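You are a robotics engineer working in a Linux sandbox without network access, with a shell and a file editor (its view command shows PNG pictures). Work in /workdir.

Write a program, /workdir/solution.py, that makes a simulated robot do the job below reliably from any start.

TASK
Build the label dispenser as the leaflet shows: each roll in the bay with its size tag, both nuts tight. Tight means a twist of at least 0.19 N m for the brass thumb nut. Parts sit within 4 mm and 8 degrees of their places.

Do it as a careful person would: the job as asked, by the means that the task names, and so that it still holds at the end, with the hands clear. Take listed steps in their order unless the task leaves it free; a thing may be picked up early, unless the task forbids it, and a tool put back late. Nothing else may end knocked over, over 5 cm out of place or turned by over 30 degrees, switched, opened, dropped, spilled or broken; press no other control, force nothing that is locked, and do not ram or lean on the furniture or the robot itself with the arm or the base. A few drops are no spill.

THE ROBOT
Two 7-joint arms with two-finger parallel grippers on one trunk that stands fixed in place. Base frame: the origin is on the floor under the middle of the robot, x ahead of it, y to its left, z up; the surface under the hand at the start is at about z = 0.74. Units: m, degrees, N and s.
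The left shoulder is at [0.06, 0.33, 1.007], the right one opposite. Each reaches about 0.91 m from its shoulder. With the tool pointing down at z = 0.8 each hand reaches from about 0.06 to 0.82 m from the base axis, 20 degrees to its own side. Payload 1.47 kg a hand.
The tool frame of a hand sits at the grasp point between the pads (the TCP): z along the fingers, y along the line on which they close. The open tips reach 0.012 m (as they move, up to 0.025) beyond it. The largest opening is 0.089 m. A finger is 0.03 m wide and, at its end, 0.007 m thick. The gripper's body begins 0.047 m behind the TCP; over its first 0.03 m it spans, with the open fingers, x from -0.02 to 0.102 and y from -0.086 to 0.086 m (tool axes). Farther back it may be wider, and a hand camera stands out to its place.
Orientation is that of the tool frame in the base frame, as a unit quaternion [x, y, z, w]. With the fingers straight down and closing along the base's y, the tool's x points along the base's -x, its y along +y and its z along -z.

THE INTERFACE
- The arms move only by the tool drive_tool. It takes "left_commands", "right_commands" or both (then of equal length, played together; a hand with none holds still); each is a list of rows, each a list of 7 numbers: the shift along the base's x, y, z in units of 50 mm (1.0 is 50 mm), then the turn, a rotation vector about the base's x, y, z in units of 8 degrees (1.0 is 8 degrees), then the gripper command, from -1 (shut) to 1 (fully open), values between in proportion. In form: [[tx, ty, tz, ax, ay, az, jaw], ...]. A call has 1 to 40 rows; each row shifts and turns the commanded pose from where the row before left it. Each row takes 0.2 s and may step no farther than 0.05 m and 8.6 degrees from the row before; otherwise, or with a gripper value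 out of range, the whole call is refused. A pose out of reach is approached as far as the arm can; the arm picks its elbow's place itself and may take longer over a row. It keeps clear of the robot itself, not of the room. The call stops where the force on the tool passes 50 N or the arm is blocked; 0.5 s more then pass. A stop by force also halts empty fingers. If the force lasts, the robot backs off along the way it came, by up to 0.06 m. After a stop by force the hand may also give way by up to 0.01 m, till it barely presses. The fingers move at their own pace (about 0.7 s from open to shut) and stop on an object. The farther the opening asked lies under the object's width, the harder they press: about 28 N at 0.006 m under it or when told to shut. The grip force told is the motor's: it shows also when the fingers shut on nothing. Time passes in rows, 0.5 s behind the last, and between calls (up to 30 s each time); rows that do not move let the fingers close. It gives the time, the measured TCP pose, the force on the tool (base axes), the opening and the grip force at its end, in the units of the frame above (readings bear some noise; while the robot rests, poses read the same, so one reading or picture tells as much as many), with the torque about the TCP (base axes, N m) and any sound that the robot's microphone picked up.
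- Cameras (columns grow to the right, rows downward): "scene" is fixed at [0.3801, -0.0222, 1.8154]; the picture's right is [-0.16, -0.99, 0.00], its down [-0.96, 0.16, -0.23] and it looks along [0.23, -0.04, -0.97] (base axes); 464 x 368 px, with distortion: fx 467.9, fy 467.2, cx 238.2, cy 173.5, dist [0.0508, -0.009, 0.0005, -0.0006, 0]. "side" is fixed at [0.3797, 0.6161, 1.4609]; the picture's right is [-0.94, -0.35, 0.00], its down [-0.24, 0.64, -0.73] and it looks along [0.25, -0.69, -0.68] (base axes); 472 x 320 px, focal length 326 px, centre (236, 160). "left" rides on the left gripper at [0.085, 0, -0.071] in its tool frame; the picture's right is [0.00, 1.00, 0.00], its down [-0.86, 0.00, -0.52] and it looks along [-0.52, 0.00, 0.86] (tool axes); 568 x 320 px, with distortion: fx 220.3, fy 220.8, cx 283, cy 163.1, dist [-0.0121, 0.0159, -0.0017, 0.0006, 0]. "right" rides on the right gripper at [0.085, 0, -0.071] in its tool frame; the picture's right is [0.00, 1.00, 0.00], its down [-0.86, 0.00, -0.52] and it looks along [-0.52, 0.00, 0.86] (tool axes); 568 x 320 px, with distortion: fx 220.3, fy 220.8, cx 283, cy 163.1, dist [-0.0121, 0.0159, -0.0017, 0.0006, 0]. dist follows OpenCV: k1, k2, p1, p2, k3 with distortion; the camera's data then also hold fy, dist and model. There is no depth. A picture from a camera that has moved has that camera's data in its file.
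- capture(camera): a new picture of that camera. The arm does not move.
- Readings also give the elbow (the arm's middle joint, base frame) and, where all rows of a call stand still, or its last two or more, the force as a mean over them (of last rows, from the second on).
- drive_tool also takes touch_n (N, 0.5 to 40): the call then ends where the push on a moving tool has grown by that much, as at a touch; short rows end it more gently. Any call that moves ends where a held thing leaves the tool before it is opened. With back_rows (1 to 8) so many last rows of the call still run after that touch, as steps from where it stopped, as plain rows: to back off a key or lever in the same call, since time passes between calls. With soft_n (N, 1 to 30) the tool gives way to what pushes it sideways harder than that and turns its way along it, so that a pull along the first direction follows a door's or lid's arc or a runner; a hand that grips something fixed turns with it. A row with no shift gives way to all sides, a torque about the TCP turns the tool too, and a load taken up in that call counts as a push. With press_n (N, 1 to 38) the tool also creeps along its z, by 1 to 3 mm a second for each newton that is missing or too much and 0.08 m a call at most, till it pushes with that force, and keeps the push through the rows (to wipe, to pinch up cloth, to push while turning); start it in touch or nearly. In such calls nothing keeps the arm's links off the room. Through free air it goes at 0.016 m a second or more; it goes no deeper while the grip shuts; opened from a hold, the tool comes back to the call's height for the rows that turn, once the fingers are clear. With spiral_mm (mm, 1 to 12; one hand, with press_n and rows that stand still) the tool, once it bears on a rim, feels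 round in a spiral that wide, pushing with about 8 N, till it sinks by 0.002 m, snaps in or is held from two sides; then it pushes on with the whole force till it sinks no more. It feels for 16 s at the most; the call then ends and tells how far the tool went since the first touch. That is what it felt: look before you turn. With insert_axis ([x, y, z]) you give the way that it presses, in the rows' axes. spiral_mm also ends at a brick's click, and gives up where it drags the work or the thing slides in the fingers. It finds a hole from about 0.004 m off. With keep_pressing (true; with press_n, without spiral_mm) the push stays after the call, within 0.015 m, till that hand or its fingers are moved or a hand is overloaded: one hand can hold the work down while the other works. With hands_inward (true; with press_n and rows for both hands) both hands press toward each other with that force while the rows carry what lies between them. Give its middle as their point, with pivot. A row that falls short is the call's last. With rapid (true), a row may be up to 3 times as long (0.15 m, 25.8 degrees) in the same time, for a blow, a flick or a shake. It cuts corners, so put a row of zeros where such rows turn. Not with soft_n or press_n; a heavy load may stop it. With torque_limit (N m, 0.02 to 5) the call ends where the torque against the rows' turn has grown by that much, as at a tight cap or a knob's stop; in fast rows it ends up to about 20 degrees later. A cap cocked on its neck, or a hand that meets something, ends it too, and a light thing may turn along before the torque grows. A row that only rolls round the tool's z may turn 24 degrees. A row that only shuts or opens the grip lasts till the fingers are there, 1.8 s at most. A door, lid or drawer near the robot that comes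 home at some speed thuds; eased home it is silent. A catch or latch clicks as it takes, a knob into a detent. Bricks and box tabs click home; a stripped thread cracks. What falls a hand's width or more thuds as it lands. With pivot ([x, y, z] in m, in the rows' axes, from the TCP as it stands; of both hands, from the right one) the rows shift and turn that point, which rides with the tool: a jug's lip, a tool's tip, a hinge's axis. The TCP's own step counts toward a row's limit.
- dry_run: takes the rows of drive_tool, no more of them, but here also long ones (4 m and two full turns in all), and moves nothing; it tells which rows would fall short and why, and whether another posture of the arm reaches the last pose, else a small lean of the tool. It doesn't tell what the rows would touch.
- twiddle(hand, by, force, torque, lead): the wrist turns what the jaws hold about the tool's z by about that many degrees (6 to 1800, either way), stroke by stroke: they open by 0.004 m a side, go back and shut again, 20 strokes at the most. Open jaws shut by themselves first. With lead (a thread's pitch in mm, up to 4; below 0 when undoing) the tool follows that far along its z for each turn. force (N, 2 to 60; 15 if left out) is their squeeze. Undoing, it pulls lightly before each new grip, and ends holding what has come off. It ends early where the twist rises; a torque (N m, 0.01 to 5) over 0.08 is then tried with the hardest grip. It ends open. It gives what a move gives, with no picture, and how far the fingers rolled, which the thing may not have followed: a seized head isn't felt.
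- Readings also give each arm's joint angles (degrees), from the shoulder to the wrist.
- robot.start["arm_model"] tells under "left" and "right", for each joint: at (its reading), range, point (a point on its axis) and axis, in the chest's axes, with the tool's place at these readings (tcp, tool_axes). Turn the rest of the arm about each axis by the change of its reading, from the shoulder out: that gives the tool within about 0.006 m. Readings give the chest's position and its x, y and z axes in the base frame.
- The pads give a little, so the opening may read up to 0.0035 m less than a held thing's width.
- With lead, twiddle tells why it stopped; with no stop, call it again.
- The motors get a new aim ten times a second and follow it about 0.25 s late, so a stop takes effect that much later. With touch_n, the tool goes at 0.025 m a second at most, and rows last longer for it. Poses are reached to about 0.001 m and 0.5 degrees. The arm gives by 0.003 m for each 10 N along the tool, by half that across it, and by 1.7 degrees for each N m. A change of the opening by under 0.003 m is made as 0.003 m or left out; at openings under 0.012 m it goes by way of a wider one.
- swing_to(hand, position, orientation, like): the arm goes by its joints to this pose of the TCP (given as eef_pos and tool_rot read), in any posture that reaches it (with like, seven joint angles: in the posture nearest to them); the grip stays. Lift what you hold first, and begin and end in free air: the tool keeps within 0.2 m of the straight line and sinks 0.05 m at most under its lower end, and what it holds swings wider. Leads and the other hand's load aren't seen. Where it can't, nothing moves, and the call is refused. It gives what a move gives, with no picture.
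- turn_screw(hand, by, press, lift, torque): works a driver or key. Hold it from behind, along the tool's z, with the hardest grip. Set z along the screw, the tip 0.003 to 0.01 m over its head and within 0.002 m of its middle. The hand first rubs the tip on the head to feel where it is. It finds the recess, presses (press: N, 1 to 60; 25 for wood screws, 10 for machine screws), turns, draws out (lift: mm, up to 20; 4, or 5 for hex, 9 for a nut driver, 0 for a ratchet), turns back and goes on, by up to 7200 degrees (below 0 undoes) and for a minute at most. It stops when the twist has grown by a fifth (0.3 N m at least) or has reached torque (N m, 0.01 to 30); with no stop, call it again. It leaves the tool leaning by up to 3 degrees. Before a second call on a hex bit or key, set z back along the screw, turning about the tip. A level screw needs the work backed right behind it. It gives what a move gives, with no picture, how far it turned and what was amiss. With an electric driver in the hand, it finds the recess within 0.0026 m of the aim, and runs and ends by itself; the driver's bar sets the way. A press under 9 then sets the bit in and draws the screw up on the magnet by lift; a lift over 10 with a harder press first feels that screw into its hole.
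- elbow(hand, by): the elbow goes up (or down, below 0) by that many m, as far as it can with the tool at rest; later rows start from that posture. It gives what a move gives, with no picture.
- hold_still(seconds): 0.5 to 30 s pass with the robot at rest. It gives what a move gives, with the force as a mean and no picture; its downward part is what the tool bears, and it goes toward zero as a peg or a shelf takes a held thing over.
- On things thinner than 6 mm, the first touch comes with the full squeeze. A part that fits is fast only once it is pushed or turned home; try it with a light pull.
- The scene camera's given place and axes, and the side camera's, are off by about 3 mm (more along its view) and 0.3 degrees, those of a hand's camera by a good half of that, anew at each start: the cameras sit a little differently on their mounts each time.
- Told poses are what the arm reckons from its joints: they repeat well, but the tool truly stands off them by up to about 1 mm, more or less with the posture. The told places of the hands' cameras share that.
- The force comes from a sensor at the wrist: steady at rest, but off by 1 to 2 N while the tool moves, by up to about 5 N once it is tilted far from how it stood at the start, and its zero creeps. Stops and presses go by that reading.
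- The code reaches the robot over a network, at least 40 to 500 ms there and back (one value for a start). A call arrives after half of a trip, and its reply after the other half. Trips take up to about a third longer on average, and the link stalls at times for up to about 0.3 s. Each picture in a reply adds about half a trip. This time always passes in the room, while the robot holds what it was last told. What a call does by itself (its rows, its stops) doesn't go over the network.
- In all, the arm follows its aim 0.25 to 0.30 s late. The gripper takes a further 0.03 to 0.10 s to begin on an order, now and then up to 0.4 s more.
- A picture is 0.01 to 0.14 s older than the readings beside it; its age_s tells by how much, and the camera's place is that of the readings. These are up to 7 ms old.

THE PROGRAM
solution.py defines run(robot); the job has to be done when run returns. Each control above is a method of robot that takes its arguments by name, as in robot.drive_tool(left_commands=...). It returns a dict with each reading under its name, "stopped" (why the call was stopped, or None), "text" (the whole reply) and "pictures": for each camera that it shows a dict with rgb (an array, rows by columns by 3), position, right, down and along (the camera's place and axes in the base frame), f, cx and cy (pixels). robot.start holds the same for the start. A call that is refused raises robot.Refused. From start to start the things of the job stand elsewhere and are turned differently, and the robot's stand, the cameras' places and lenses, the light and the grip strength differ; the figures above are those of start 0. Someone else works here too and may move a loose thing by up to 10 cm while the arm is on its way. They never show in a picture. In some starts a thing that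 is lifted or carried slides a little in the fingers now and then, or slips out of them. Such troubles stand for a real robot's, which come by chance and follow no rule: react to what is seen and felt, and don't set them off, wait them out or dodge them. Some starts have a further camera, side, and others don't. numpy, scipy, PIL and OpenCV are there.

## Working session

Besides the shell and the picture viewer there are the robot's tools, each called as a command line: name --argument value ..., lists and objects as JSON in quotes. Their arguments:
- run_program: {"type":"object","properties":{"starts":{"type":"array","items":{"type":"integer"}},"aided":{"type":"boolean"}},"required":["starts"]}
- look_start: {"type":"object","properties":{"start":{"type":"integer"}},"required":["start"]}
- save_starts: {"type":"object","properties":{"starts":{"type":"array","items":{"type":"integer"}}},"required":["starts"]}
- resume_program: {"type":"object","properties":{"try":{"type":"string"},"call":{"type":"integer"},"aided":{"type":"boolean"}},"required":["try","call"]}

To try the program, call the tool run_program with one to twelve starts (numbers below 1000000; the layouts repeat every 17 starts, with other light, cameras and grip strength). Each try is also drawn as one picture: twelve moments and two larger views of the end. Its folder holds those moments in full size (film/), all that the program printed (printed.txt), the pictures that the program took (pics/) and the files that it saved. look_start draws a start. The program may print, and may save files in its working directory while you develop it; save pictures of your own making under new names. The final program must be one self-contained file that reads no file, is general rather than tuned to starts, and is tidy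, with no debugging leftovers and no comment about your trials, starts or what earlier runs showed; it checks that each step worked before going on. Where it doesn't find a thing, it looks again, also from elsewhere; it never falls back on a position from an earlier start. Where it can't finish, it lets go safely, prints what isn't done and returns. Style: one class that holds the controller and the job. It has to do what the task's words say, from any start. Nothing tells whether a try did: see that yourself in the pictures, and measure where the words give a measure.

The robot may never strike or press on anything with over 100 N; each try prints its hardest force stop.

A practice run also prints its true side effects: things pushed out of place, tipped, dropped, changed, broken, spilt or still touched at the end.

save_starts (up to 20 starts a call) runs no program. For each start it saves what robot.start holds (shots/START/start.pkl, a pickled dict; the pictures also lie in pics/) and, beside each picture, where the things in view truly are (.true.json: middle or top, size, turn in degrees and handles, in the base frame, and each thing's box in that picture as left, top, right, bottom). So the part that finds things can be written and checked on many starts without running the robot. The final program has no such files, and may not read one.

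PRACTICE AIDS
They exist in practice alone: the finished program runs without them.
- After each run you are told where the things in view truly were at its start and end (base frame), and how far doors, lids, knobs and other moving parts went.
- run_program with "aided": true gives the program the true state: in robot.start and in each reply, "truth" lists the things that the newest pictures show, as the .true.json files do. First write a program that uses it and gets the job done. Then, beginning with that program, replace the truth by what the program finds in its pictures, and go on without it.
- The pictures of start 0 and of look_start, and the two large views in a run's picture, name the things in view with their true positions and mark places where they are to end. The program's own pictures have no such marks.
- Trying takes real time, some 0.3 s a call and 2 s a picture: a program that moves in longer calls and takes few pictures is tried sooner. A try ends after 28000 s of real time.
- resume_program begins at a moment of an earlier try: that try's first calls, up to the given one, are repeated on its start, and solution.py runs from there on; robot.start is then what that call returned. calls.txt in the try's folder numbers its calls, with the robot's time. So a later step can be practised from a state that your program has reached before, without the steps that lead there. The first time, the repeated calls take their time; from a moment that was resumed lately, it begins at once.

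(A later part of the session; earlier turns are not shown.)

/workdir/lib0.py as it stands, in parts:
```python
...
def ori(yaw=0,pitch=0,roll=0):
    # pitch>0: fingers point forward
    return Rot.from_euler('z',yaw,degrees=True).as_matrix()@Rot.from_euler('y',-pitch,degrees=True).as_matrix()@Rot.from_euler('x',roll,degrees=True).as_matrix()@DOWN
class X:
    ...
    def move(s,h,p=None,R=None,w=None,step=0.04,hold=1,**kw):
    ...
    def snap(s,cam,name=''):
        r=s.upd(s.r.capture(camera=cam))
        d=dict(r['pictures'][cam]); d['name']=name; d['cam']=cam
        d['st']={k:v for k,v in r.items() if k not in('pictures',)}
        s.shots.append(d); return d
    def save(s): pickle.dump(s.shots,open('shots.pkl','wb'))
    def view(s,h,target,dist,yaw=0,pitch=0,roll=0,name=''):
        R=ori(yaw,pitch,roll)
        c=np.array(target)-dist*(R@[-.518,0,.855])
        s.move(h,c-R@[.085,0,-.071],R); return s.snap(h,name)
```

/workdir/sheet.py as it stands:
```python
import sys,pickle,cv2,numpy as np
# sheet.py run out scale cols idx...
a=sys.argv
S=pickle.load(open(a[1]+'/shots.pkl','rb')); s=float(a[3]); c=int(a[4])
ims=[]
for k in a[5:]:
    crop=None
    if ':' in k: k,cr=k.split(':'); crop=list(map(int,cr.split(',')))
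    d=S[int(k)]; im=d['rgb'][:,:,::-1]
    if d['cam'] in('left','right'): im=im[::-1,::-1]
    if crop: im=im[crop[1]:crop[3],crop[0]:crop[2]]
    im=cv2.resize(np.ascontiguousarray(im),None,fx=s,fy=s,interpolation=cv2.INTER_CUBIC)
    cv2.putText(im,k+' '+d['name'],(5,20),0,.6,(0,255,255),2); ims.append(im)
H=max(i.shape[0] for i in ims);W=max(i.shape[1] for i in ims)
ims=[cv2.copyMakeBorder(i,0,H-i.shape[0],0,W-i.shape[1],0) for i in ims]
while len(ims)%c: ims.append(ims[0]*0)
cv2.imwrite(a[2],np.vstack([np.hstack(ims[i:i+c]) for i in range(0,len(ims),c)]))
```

View /workdir/v/a.png

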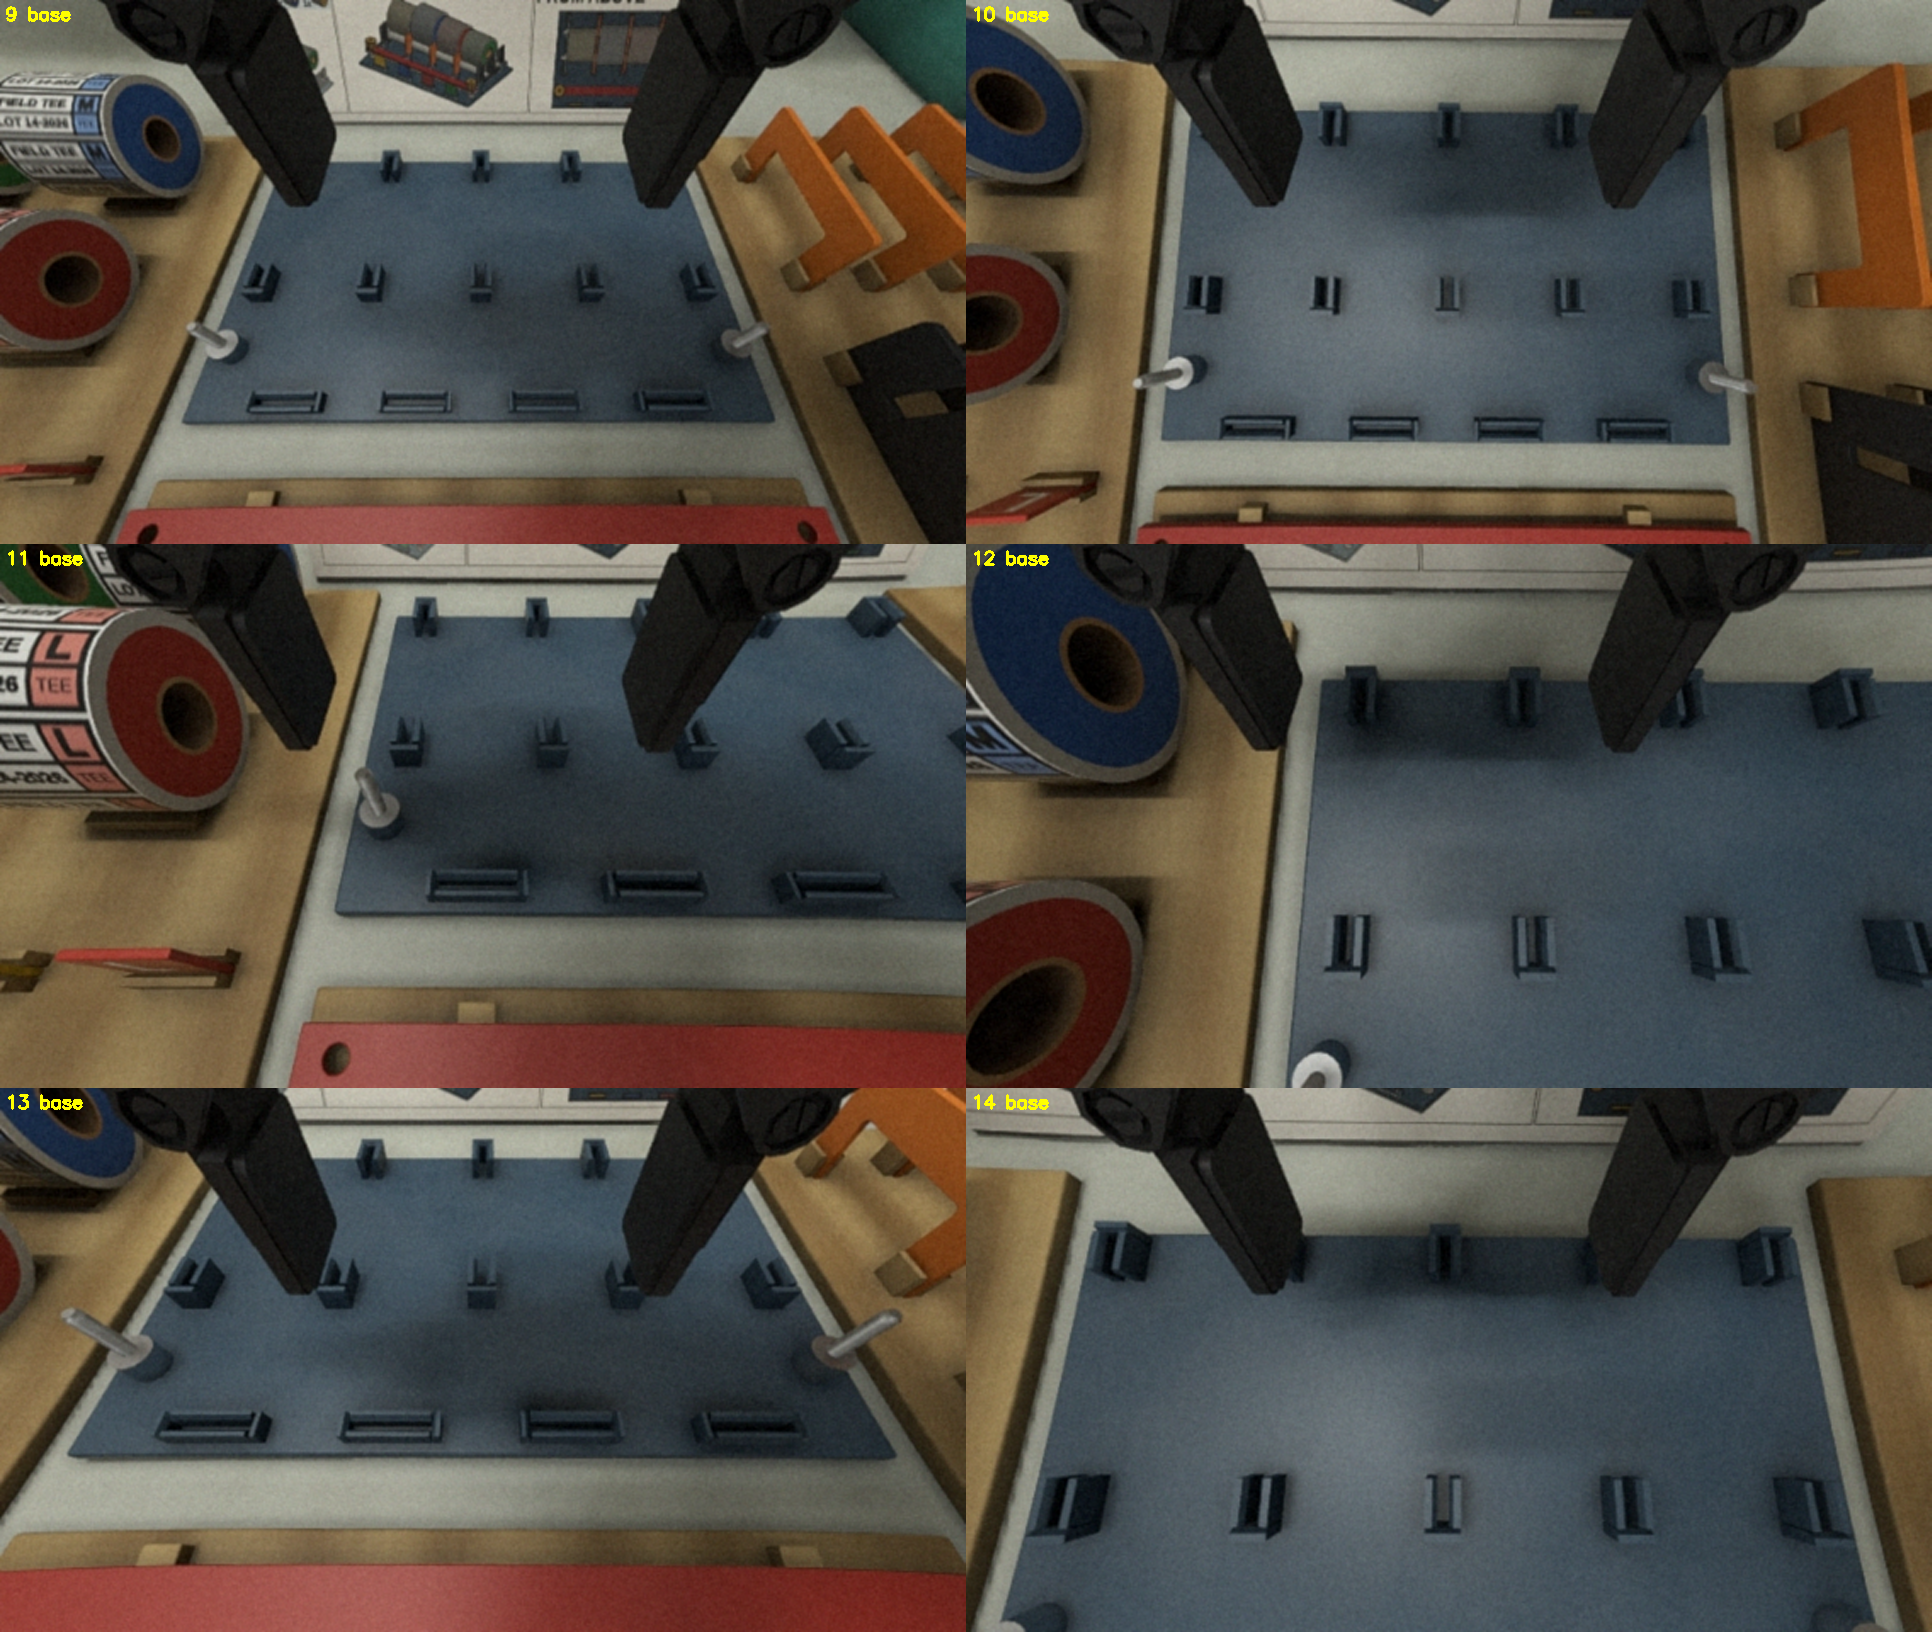

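View /workdir/v/b.png

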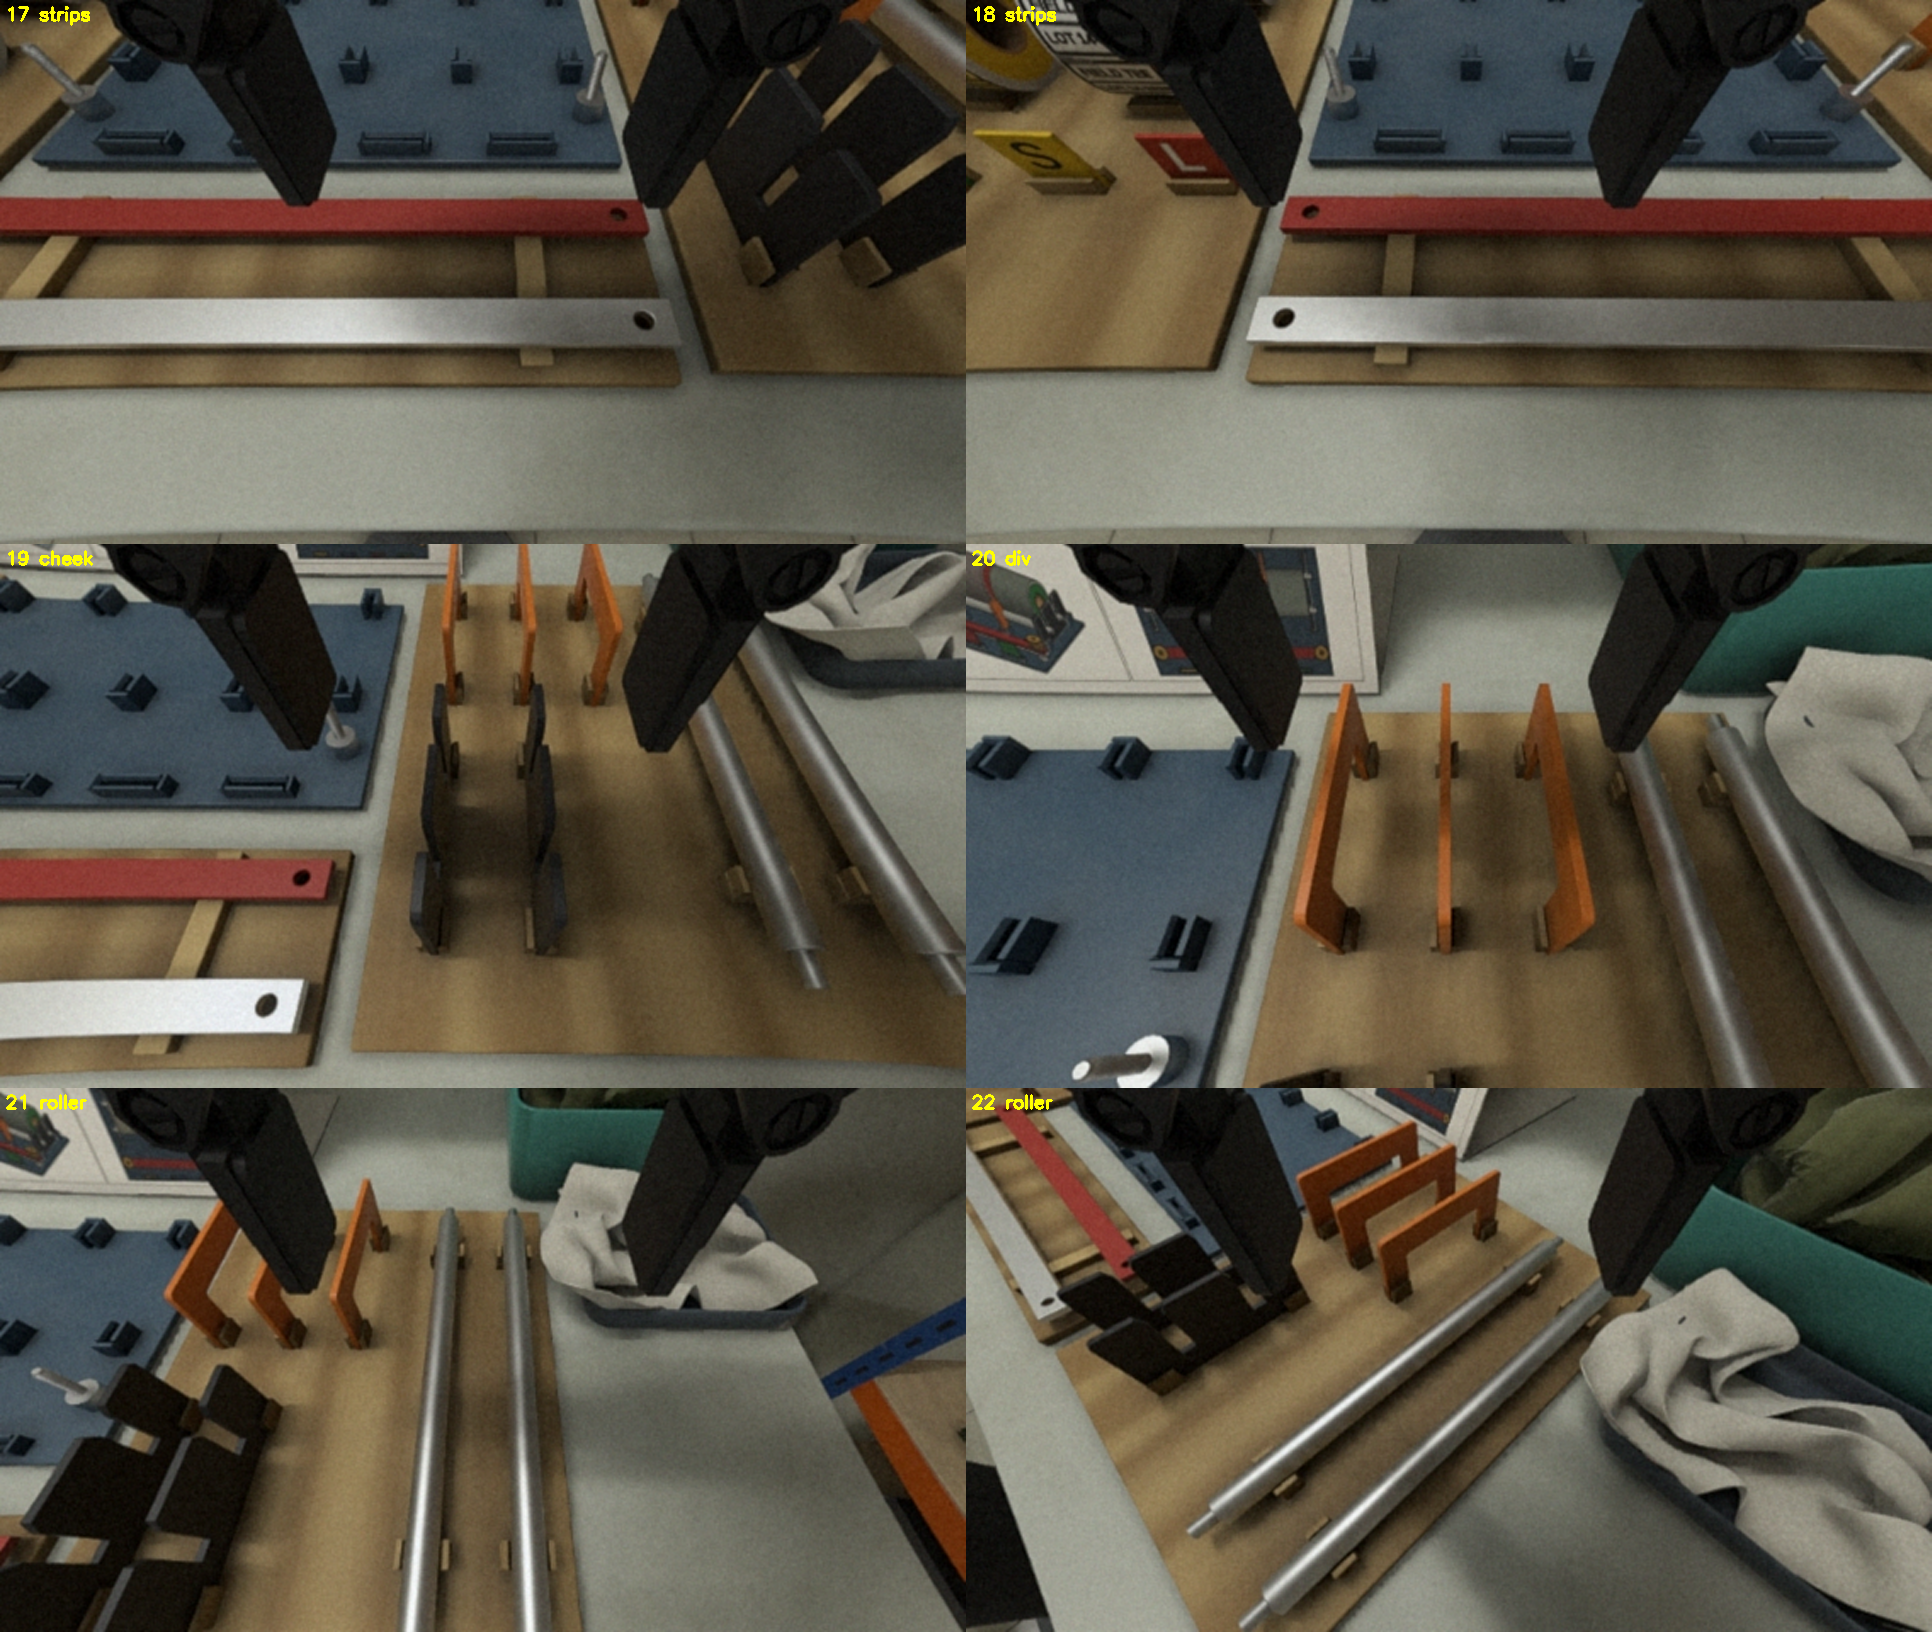

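```bash
cd /workdir; python3 sheet.py runs/003_start5 v/a.png 1.6 2 27 29 30 31
```

```text
(no output)
```

View /workdir/v/a.png

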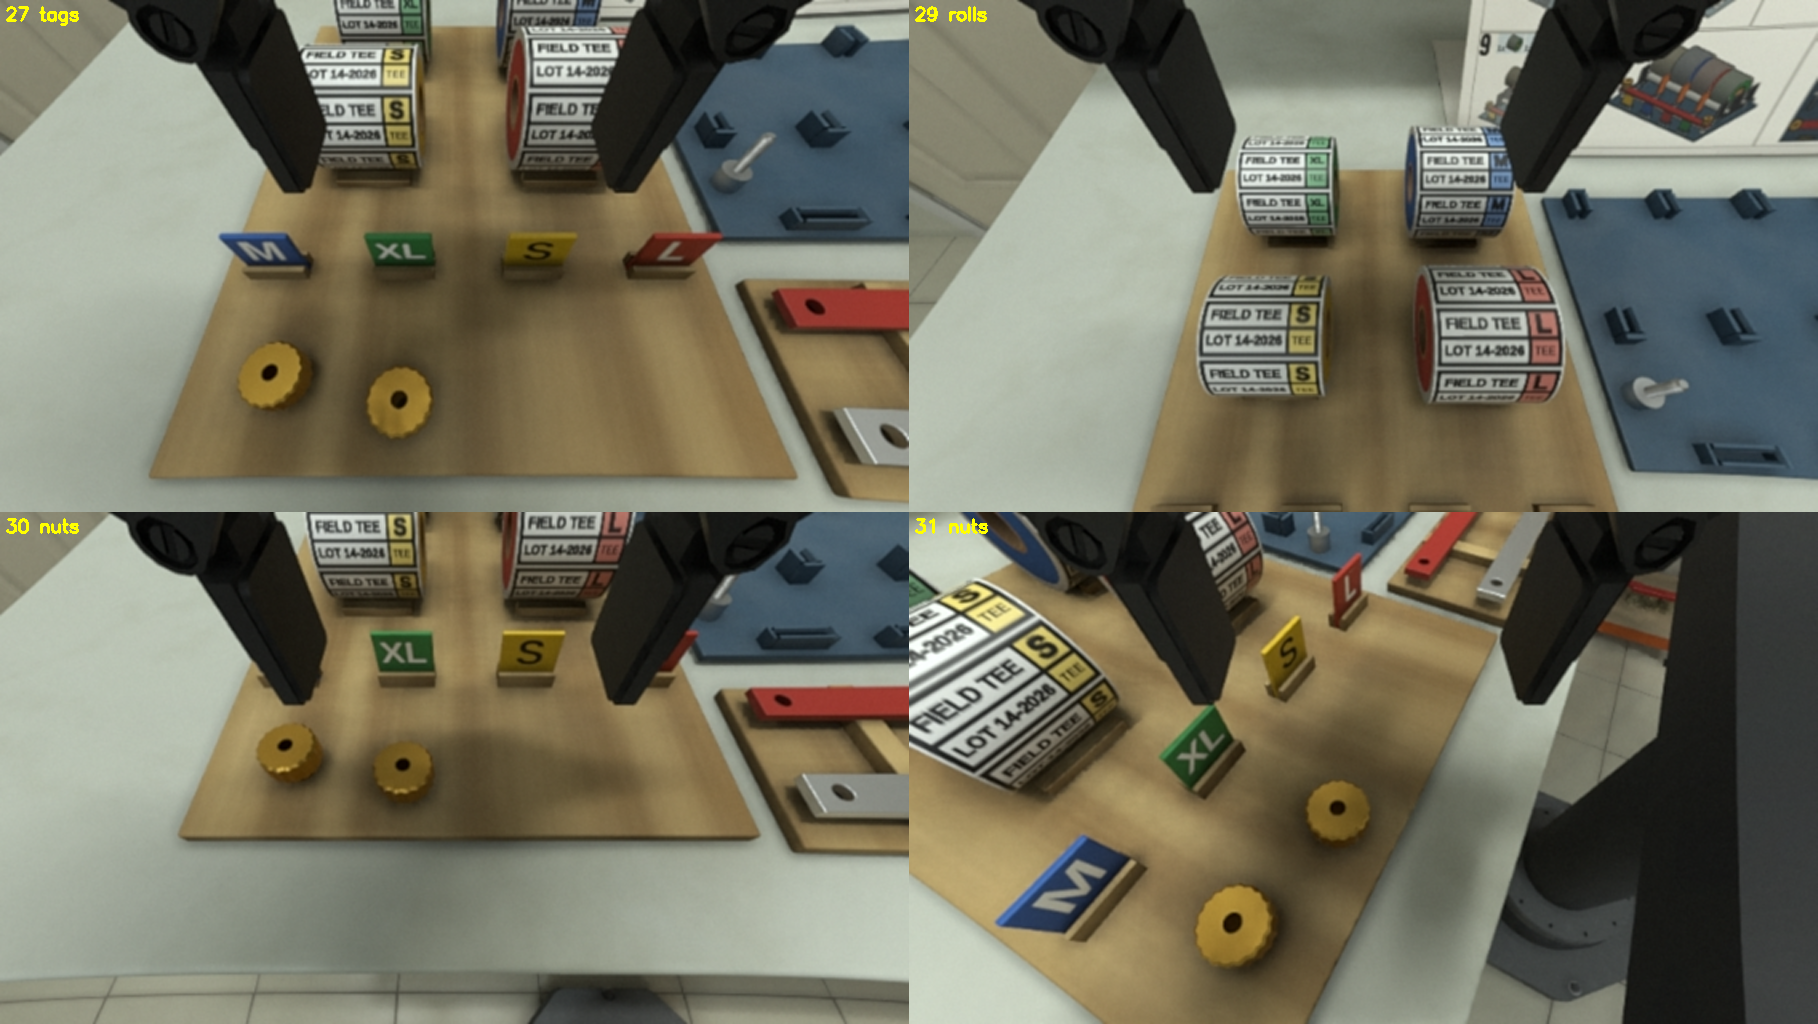

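save_starts --starts '[17,18,19,20,21,22,23,24,25,26,27,28,29,30,31,32,33,38,49,66]'

```text
shots/17: start.pkl, pics/000_scene.true.json, pics/000_right.true.json, pics/000_left.true.json, pics/000_side.true.json
shots/18: start.pkl, pics/000_scene.true.json, pics/000_right.true.json, pics/000_left.true.json, pics/000_side.true.json
shots/19: start.pkl, pics/000_scene.true.json, pics/000_right.true.json, pics/000_left.true.json, pics/000_side.true.json
shots/20: start.pkl, pics/000_scene.true.json, pics/000_right.true.json, pics/000_left.true.json, pics/000_side.true.json
shots/21: start.pkl, pics/000_scene.true.json, pics/000_right.true.json, pics/000_left.true.json, pics/000_side.true.json
shots/22: start.pkl, pics/000_scene.true.json, pics/000_right.true.json, pics/000_left.true.json, pics/000_side.true.json
shots/23: start.pkl, pics/000_scene.true.json, pics/000_right.true.json, pics/000_left.true.json, pics/000_side.true.json
shots/24: start.pkl, pics/000_scene.true.json, pics/000_right.true.json, pics/000_left.true.json, pics/000_side.true.json
shots/25: start.pkl, pics/000_scene.true.json, pics/000_right.true.json, pics/000_left.true.json, pics/000_side.true.json
shots/26: start.pkl, pics/000_scene.true.json, pics/000_right.true.json, pics/000_left.true.json, pics/000_side.true.json
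shots/27: start.pkl, pics/000_scene.true.json, pics/000_right.true.json, pics/000_left.true.json, pics/000_side.true.json
shots/28: start.pkl, pics/000_scene.true.json, pics/000_right.true.json, pics/000_left.true.json, pics/000_side.true.json
shots/29: start.pkl, pics/000_scene.true.json, pics/000_right.true.json, pics/000_left.true.json, pics/000_side.true.json
shots/30: start.pkl, pics/000_scene.true.json, pics/000_right.true.json, pics/000_left.true.json, pics/000_side.true.json
shots/31: start.pkl, pics/000_scene.true.json, pics/000_right.true.json, pics/000_left.true.json, pics/000_side.true.json
shots/32: start.pkl, pics/000_scene.true.json, pics/000_right.true.json, pics/000_left.true.json, pics/000_side.true.json
shots/33: start.pkl, pics/000_scene.true.json, pics/000_right.true.json, pics/000_left.true.json, pics/000_side.true.json
shots/38: start.pkl, pics/000_scene.true.json, pics/000_right.true.json, pics/000_left.true.json, pics/000_side.true.json
shots/49: start.pkl, pics/000_scene.true.json, pics/000_right.true.json, pics/000_left.true.json, pics/000_side.true.json
shots/66: start.pkl, pics/000_scene.true.json, pics/000_right.true.json, pics/000_left.true.json, pics/000_side.true.json
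```

```bash
cd /workdir; cat > geo.py <<'E'
import numpy as np,cv2,json,pickle
def proj(pic,P):
    P=np.asarray(P,float); R=np.array([pic['right'],pic['down'],pic['along']]); c=(P-pic['position'])@R.T
    x=c[...,0]/c[...,2]; y=c[...,1]/c[...,2]
    k1,k2,p1,p2,k3=pic.get('dist',[0]*5); r2=x*x+y*y; g=1+k1*r2+k2*r2*r2+k3*r2**3
    xd=x*g+2*p1*x*y+p2*(r2+2*x*x); yd=y*g+p1*(r2+2*y*y)+2*p2*x*y
    return np.stack([pic['f']*xd+pic['cx'],pic.get('fy',pic['f'])*yd+pic['cy']],-1)
def ortho(pic,x0,x1,y0,y1,z,res):
    xs=np.arange(x1,x0,-res); ys=np.arange(y1,y0,-res)
    X,Y=np.meshgrid(xs,ys,indexing='ij'); uv=proj(pic,np.stack([X,Y,X*0+z],-1)).astype(np.float32)
    return cv2.remap(pic['rgb'],uv[...,0],uv[...,1],cv2.INTER_CUBIC)
def truth(i):
    th={}
    for c in ['scene','left','right','side']:
        try:
            for t in json.load(open(f'shots/{i}/pics/000_{c}.true.json'))['things']: th[(t['name'],tuple(t['centre']))]=t
        except FileNotFoundError: pass
    return list(th.values())
def start(i): return pickle.load(open(f'shots/{i}/start.pkl','rb'))
E
python3 -c "
from geo import *
for i in list(range(17,34))+[38,49,66]:
  a={(t['name'],tuple(t['centre']),t['yaw']) for t in truth(i)};b={(t['name'],tuple(t['centre']),t['yaw']) for t in truth(i%17)}
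  d=start(i);print(i,a-b,list(d['pictures']),d['left_eef_pos'],d['pictures']['scene']['position'],d['pictures']['left']['f'],d['chest position'])
ims=[]
for i in range(17):
  d=start(i); b=[t for t in truth(i) if 'base' in t['name']][0]['centre']
  im=ortho(d['pictures']['left'],b[0]-.27,b[0]+.17,b[1]+.13,b[1]+.5,.76,.00125)[:,:,::-1].copy()
  cv2.putText(im,str(i),(5,20),0,.7,(0,0,255),2); ims.append(im[:350,:295])
ims.append(ims[0]*0)
cv2.imwrite('v/a.png',np.vstack([np.hstack(ims[6*r:6*r+6]) for r in range(3)]))
"
```

```text
17 set() ['scene', 'right', 'left', 'side'] [0.439, 0.1442, 1.0432] [ 0.7205 -0.0653  2.1835] 220.3 [-0.0001, -0.0, 1.0072]
18 set() ['scene', 'right', 'left', 'side'] [0.4452, 0.1255, 1.0389] [ 0.6111 -0.1011  1.8478] 220.3 [0.0001, 0.0, 1.0068]
19 set() ['scene', 'right', 'left', 'side'] [0.4805, 0.2339, 0.9961] [ 0.3698 -0.1033  1.8136] 220.3 [0.0, -0.0, 1.007]
20 set() ['scene', 'right', 'left', 'side'] [0.4903, 0.2119, 0.9957] [ 0.227  -0.2574  1.7911] 220.3 [-0.0001, 0.0001, 1.007]
21 set() ['scene', 'right', 'left', 'side'] [0.4149, 0.2049, 1.0867] [0.6836 0.3943 2.1139] 220.3 [0.0, -0.0, 1.0071]
22 set() ['scene', 'right', 'left', 'side'] [0.409, 0.2174, 1.0782] [0.5238 0.1933 1.8176] 220.3 [0.0, 0.0001, 1.0071]
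23 set() ['scene', 'right', 'left', 'side'] [0.3954, 0.2404, 1.0762] [ 0.5801 -0.1701  1.8302] 220.3 [-0.0, 0.0, 1.007]
24 set() ['scene', 'right', 'left', 'side'] [0.425, 0.1827, 1.0256] [0.582  0.2996 1.8127] 220.3 [-0.0, -0.0001, 1.0071]
25 set() ['scene', 'right', 'left', 'side'] [0.4255, 0.1805, 1.0613] [ 0.5506 -0.4721  2.1357] 220.3 [0.0, -0.0, 1.0072]
26 set() ['scene', 'right', 'left', 'side'] [0.4348, 0.1583, 1.0731] [ 0.1648 -0.3733  2.0962] 220.3 [-0.0001, -0.0, 1.0071]
27 set() ['scene', 'right', 'left', 'side'] [0.4022, 0.2294, 1.034] [ 0.6032 -0.1722  1.8065] 220.3 [0.0, -0.0001, 1.0069]
28 set() ['scene', 'right', 'left', 'side'] [0.3853, 0.256, 1.0704] [0.6829 0.4125 2.1544] 220.3 [-0.0001, 0.0002, 1.0071]
29 set() ['scene', 'right', 'left', 'side'] [0.4101, 0.2136, 1.0626] [ 0.186  -0.3855  2.1351] 220.3 [-0.0001, -0.0, 1.0071]
30 set() ['scene', 'right', 'left', 'side'] [0.4132, 0.2093, 1.034] [0.6142 0.0431 1.8225] 220.3 [-0.0002, -0.0, 1.007]
31 set() ['scene', 'right', 'left', 'side'] [0.4216, 0.1898, 1.0562] [0.5953 0.3304 1.8119] 220.3 [-0.0, -0.0001, 1.007]
32 set() ['scene', 'right', 'left', 'side'] [0.4315, 0.1664, 1.0206] [0.0691 0.0658 1.8514] 220.3 [-0.0, -0.0001, 1.0069]
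33 set() ['scene', 'right', 'left', 'side'] [0.402, 0.229, 1.0837] [ 0.3071 -0.1171  1.8061] 220.3 [0.0, 0.0, 1.0071]
38 set() ['scene', 'right', 'left', 'side'] [0.399, 0.2347, 1.0866] [0.6521 0.1544 1.8155] 220.3 [0.0, -0.0002, 1.007]
49 set() ['scene', 'right', 'left', 'side'] [0.4176, 0.1998, 1.0615] [-0.0033 -0.0479  1.8352] 220.3 [0.0, -0.0002, 1.007]
66 set() ['scene', 'right', 'left', 'side'] [0.4614, 0.1699, 1.0648] [0.0696 0.1005 1.846 ] 220.3 [-0.0002, 0.0001, 1.0069]
```

View /workdir/v/a.png

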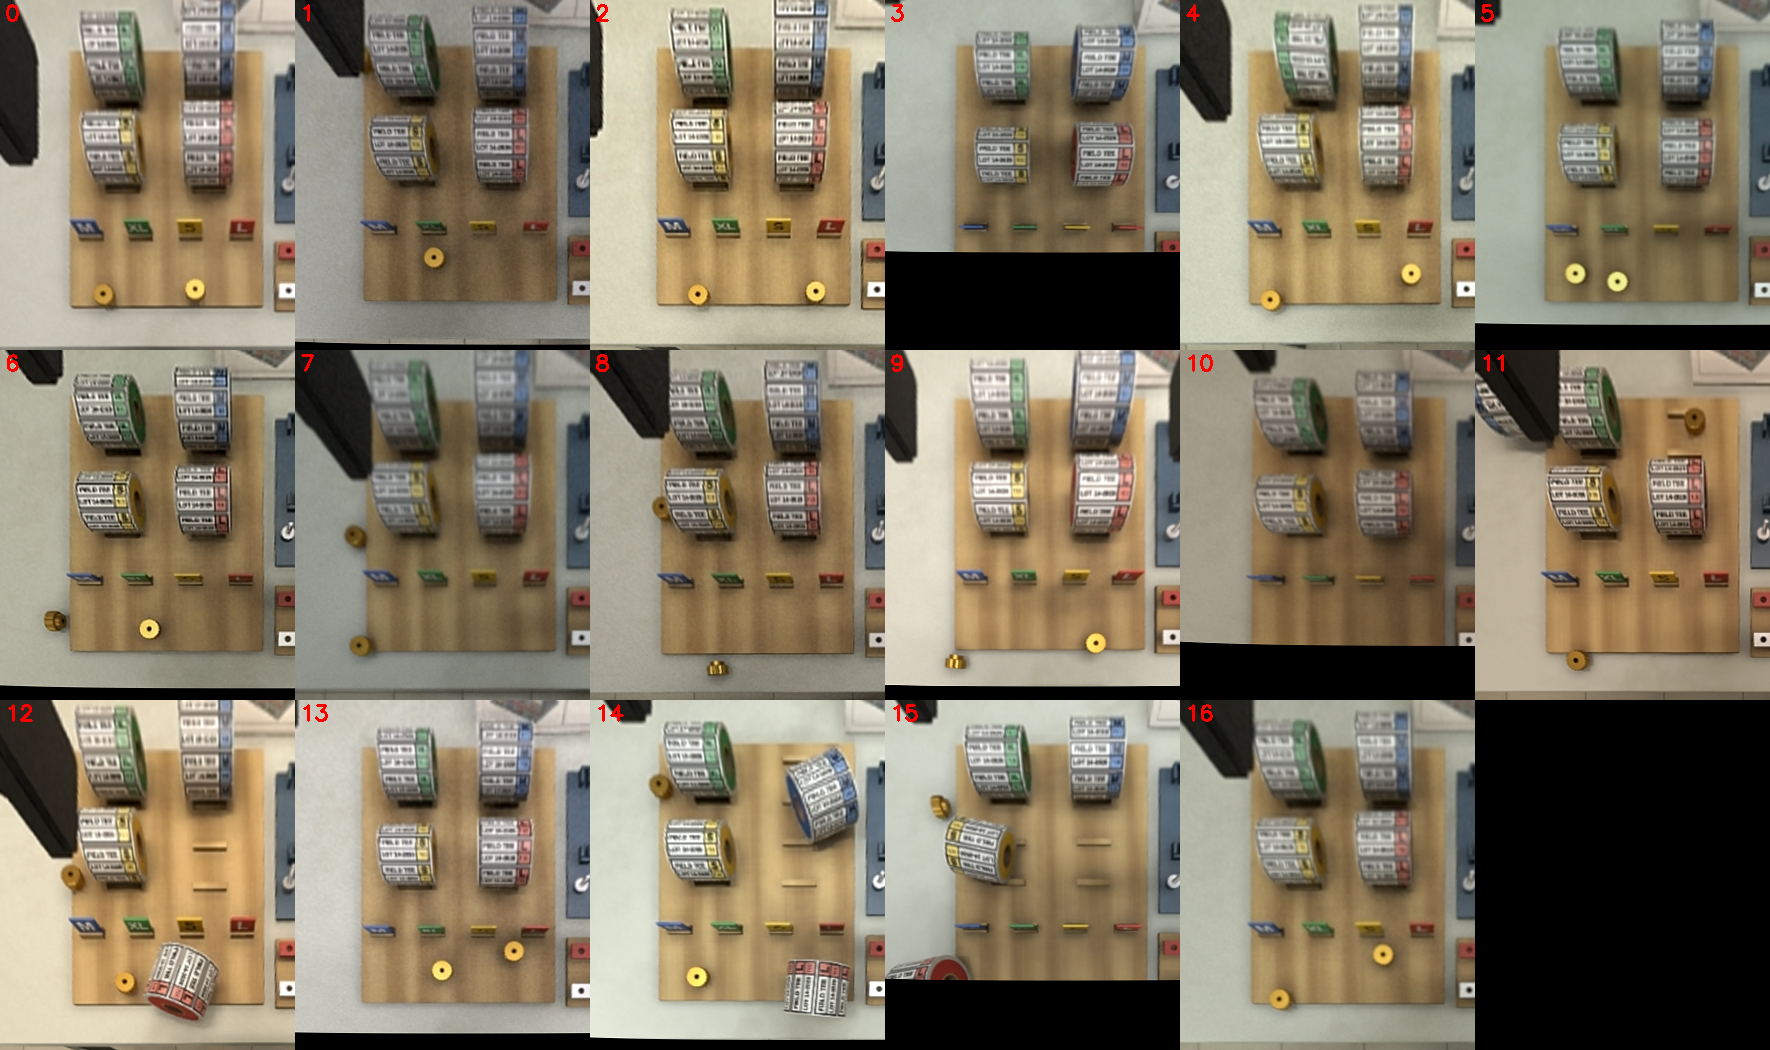

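```bash
cd /workdir; cat lib0.py > solution.py; cat >> solution.py <<'E'
def run(robot):
    x=X(robot); B=np.array([.65,-.1,0])
    x.move('left',[.35,.4,1.05],ori())
    h='right'
    x.view(h,B+[-0.02,0,.745],.27,name='base')
    x.view(h,B+[-0.06,0,.745],.22,name='base')
    x.view(h,B+[-0.03,-.07,.745],.17,name='base')
    x.view(h,B+[-0.03,-.07,.745],.16,pitch=-25,name='base')
    x.view(h,B+[-0.04,-.13,.745],.15,pitch=-31,name='base')
    x.view(h,B+[-0.15,-.05,.745],.2,pitch=-31,name='strips')
    x.move(h,B+[-.1,-.1,.95],ori())
    x.view(h,B+[-.05,-.12,.745],.2,yaw=-45,name='base')
    x.view(h,B+[-.03,-.13,.755],.17,yaw=-90,name='base')
    x.view(h,B+[-.03,-.03,.755],.16,yaw=-90,pitch=10,name='base')
    x.view(h,B+[-.14,-.1,.755],.16,yaw=-90,pitch=10,name='strips')
    x.move(h,B+[-.1,-.15,.9],ori(-90))
    x.view(h,B+[-.115,-.2,.78],.18,yaw=-90,pitch=15,name='cheek')
    x.view(h,B+[.035,-.2,.78],.18,yaw=-90,pitch=15,name='div')
    x.move(h,B+[-.04,-.3,.95],ori(-90))
    x.view(h,B+[-.04,-.37,.76],.24,yaw=-90,pitch=-20,name='roller')
    x.view(h,B+[-.15,-.37,.76],.16,yaw=-90,pitch=0,name='roller')
    x.move(h,[.45,-.2,.95],ori(0))
    x.move(h,[.5,-.05,.95],ori(0))
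    # gripper shape
    for w in (.089,.07,.05,.03,.015,0):
        x.move(h,w=w,hold=5); x.snap(h,'own%g'%w)
    x.move(h,[.5,-.05,.95],ori(-90),w=.089)
    x.move('left',[.45,.25,.95],ori(0))
    x.move('left',[.5,.22,.93],ori(180))
    x.view('left',[.5,-.05,.98],.3,yaw=200,pitch=20,name='grip')
    print(x.r.dry_run(left_commands=[[0,0,0,0,0,8,1]])['text'])
    x.move('left',[.45,.25,.95],ori(270))
    x.view('left',[.5,-.05,.98],.24,yaw=270,pitch=35,name='grip')
    for w in (.05,.026,0):
        x.move(h,w=w,hold=5); x.snap('left','grip%g'%w)
    x.move(h,[.5,-.05,.95],ori(0),w=.03); x.snap('left','gripside')
    x.snap('scene');x.snap('side')
    x.save()
E
```

```text
(no output)
```

run_program --starts '[0]'

```text
start 0: the program ran to its end; ended at 86 s after 65 calls; force stops 0; side effects: none; picture: runs/005_start0/film.png
truly, at the start (base frame, m): dispenser base middle [0.65, -0.1, 0.762], turned -90.0 degrees; notched cheek middle [0.535, -0.3, 0.775], turned -90.0 degrees; notched cheek middle [0.535, -0.345, 0.775], turned -90.0 degrees; roll divider middle [0.685, -0.3, 0.775], turned -90.0 degrees; roll divider middle [0.685, -0.345, 0.775], turned -90.0 degrees; roll divider middle [0.685, -0.39, 0.775], turned -90.0 degrees; bed roller middle [0.61, -0.445, 0.764], turned 0.0 degrees; bed roller middle [0.61, -0.495, 0.764], turned 0.0 degrees; small size roll middle [0.62, 0.25, 0.78], turned -90.0 degrees; small size tag middle [0.535, 0.163, 0.764], turned -90.0 degrees; medium size roll middle [0.725, 0.14, 0.786], turned -90.0 degrees; medium size tag middle [0.535, 0.291, 0.764], turned -90.0 degrees; large size roll middle [0.62, 0.14, 0.784], turned -90.0 degrees; large size tag middle [0.535, 0.099, 0.764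], turned -90.0 degrees; extra large size roll middle [0.725, 0.25, 0.782], turned -90.0 degrees; extra large size tag middle [0.535, 0.227, 0.764], turned -90.0 degrees
truly, at the end (base frame, m): dispenser base middle [0.65, -0.1, 0.762], turned -90.0 degrees; notched cheek middle [0.535, -0.3, 0.775], turned -90.0 degrees; notched cheek middle [0.535, -0.345, 0.775], turned -90.0 degrees; roll divider middle [0.685, -0.3, 0.775], turned -90.0 degrees; roll divider middle [0.685, -0.345, 0.775], turned -90.0 degrees; roll divider middle [0.685, -0.39, 0.775], turned -90.0 degrees; bed roller middle [0.61, -0.445, 0.764], turned 0.0 degrees; bed roller middle [0.61, -0.495, 0.764], turned 0.0 degrees; small size roll middle [0.62, 0.25, 0.78], turned -90.0 degrees; small size tag middle [0.535, 0.163, 0.764], turned -90.0 degrees; medium size roll middle [0.725, 0.14, 0.786], turned -90.0 degrees; medium size tag middle [0.535, 0.291, 0.764], turned -90.0 degrees; large size roll middle [0.62, 0.14, 0.784], turned -90.0 degrees; large size tag middle [0.535, 0.099, 0.764], turned -90.0 degrees; extra large size roll middle [0.725, 0.25, 0.782], turned -90.0 degrees; extra large size tag middle [0.535, 0.227, 0.764], turned -90.0 degrees
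.0, 0.0] T [0.0, -0.05, -0.01] w 0.0888 0.1 q [46.5, 11.0, -15.3, 106.8, 3.5, 62.6, -150.3] []
right t 42.5 err [0.  0.1 0. ] [ 0.1  0.  -0. ] F [-0.3, 0.3, 0.0] T [-0.04, -0.05, -0.01] w 0.0888 0.0 q [46.5, 11.0, -15.2, 106.8, 3.6, 62.6, -150.2] []
right t 44.9 err [0. 0. 0.] [0. 0. 0.] F [-0.4, 0.3, -0.1] T [-0.04, -0.05, 0.0] w 0.07 0.0 q [46.5, 11.0, -15.2, 106.8, 3.6, 62.6, -150.2] []
right t 47.4 err [0. 0. 0.] [0. 0. 0.] F [-0.3, 0.1, 0.0] T [-0.01, -0.04, 0.0] w 0.05 0.0 q [46.5, 11.0, -15.2, 106.8, 3.6, 62.6, -150.2] []
right t 50.0 err [0. 0. 0.] [0. 0. 0.] F [-0.3, 0.1, 0.1] T [-0.02, -0.04, 0.0] w 0.03 0.1 q [46.5, 11.0, -15.2, 106.8, 3.6, 62.6, -150.2] []
right t 52.3 err [0. 0. 0.] [0. 0. 0.] F [-0.3, 0.2, -0.1] T [-0.02, -0.05, 0.0] w 0.0148 0.0 q [46.5, 11.0, -15.2, 106.8, 3.6, 62.6, -150.2] []
right t 54.7 err [0. 0. 0.] [0. 0. 0.] F [-0.3, 0.2, 0.0] T [-0.03, -0.04, -0.01] w 0.0 22.6 q [46.5, 11.0, -15.2, 106.8, 3.6, 62.6, -150.2] []
right t 58.3 err [ 0.8 -0.2 -0.1] [0.1 0.1 0.2] F [-0.3, 0.1, 0.0] T [-0.02, -0.05, -0.01] w 0.0888 0.0 q [50.7, 11.4, -19.9, 106.5, 4.5, 62.8, -60.9] []
left t 60.4 err [0.1 0.  0.1] [0.1 0.  0. ] F [-0.3, -0.2, 0.5] T [0.03, -0.05, -0.01] w 0.0888 0.1 q [54.6, -16.5, -40.2, 132.8, -12.2, 60.6, -158.3] []
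left t 65.8 err [ 0.8  0.6 -0.6] [-0.  -0.2  0.1] F [-0.2, 0.1, 0.1] T [-0.02, -0.04, -0.01] w 0.0888 0.1 q [39.0, -0.8, -24.9, 124.3, -0.5, 56.2, 14.4] []
left t 68.1 err [-34.1  62.9 -56.9] [ 1.2 -5.7 -5.4] F [0.0, -0.3, -0.2] T [0.04, 0.01, -0.01] w 0.0888 0.0 q [26.5, 51.6, -17.2, 21.2, 23.7, 119.1, 38.4] []
every row is in reach
left t 71.7 err [-1.   0.5  0.8] [-0.1 -0.1 -0.1] F [-0.1, 0.0, 0.2] T [0.0, -0.04, 0.0] w 0.0888 0.0 q [45.5, -15.3, -31.9, 133.2, -9.2, 60.0, 109.0] []
left t 73.8 err [ 0.8 -0.1  0.3] [-0.1  0.2  0.2] F [-0.3, -0.4, 0.2] T [0.06, -0.03, 0.01] w 0.0888 0.0 q [56.3, -4.0, -36.3, 112.0, 34.6, 62.8, 96.2] []
right t 76.4 err [-0.1  0.1  0. ] [0. 0. 0.] F [-0.4, 0.3, 0.1] T [-0.05, -0.05, 0.0] w 0.05 0.2 q [50.7, 11.4, -19.8, 106.6, 4.4, 62.8, -61.0] []
right t 78.7 err [0. 0. 0.] [0. 0. 0.] F [-0.3, 0.2, 0.1] T [-0.03, -0.04, 0.0] w 0.026 0.0 q [50.7, 11.4, -19.8, 106.6, 4.4, 62.8, -61.0] []
right t 81.1 err [0. 0. 0.] [0. 0. 0.] F [-0.3, 0.2, 0.0] T [-0.02, -0.04, 0.0] w 0.0 22.5 q [50.7, 11.4, -19.8, 106.6, 4.4, 62.8, -61.0] []
right t 84.6 err [ 0.2 -0.7 -0.8] [-0.1 -0.1  0. ] F [0.0, 0.5, 0.0] T [-0.07, 0.01, 0.0] w 0.03 0.1 q [41.4, 10.8, -9.7, 106.9, 1.8, 62.5, -148.9] []
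```

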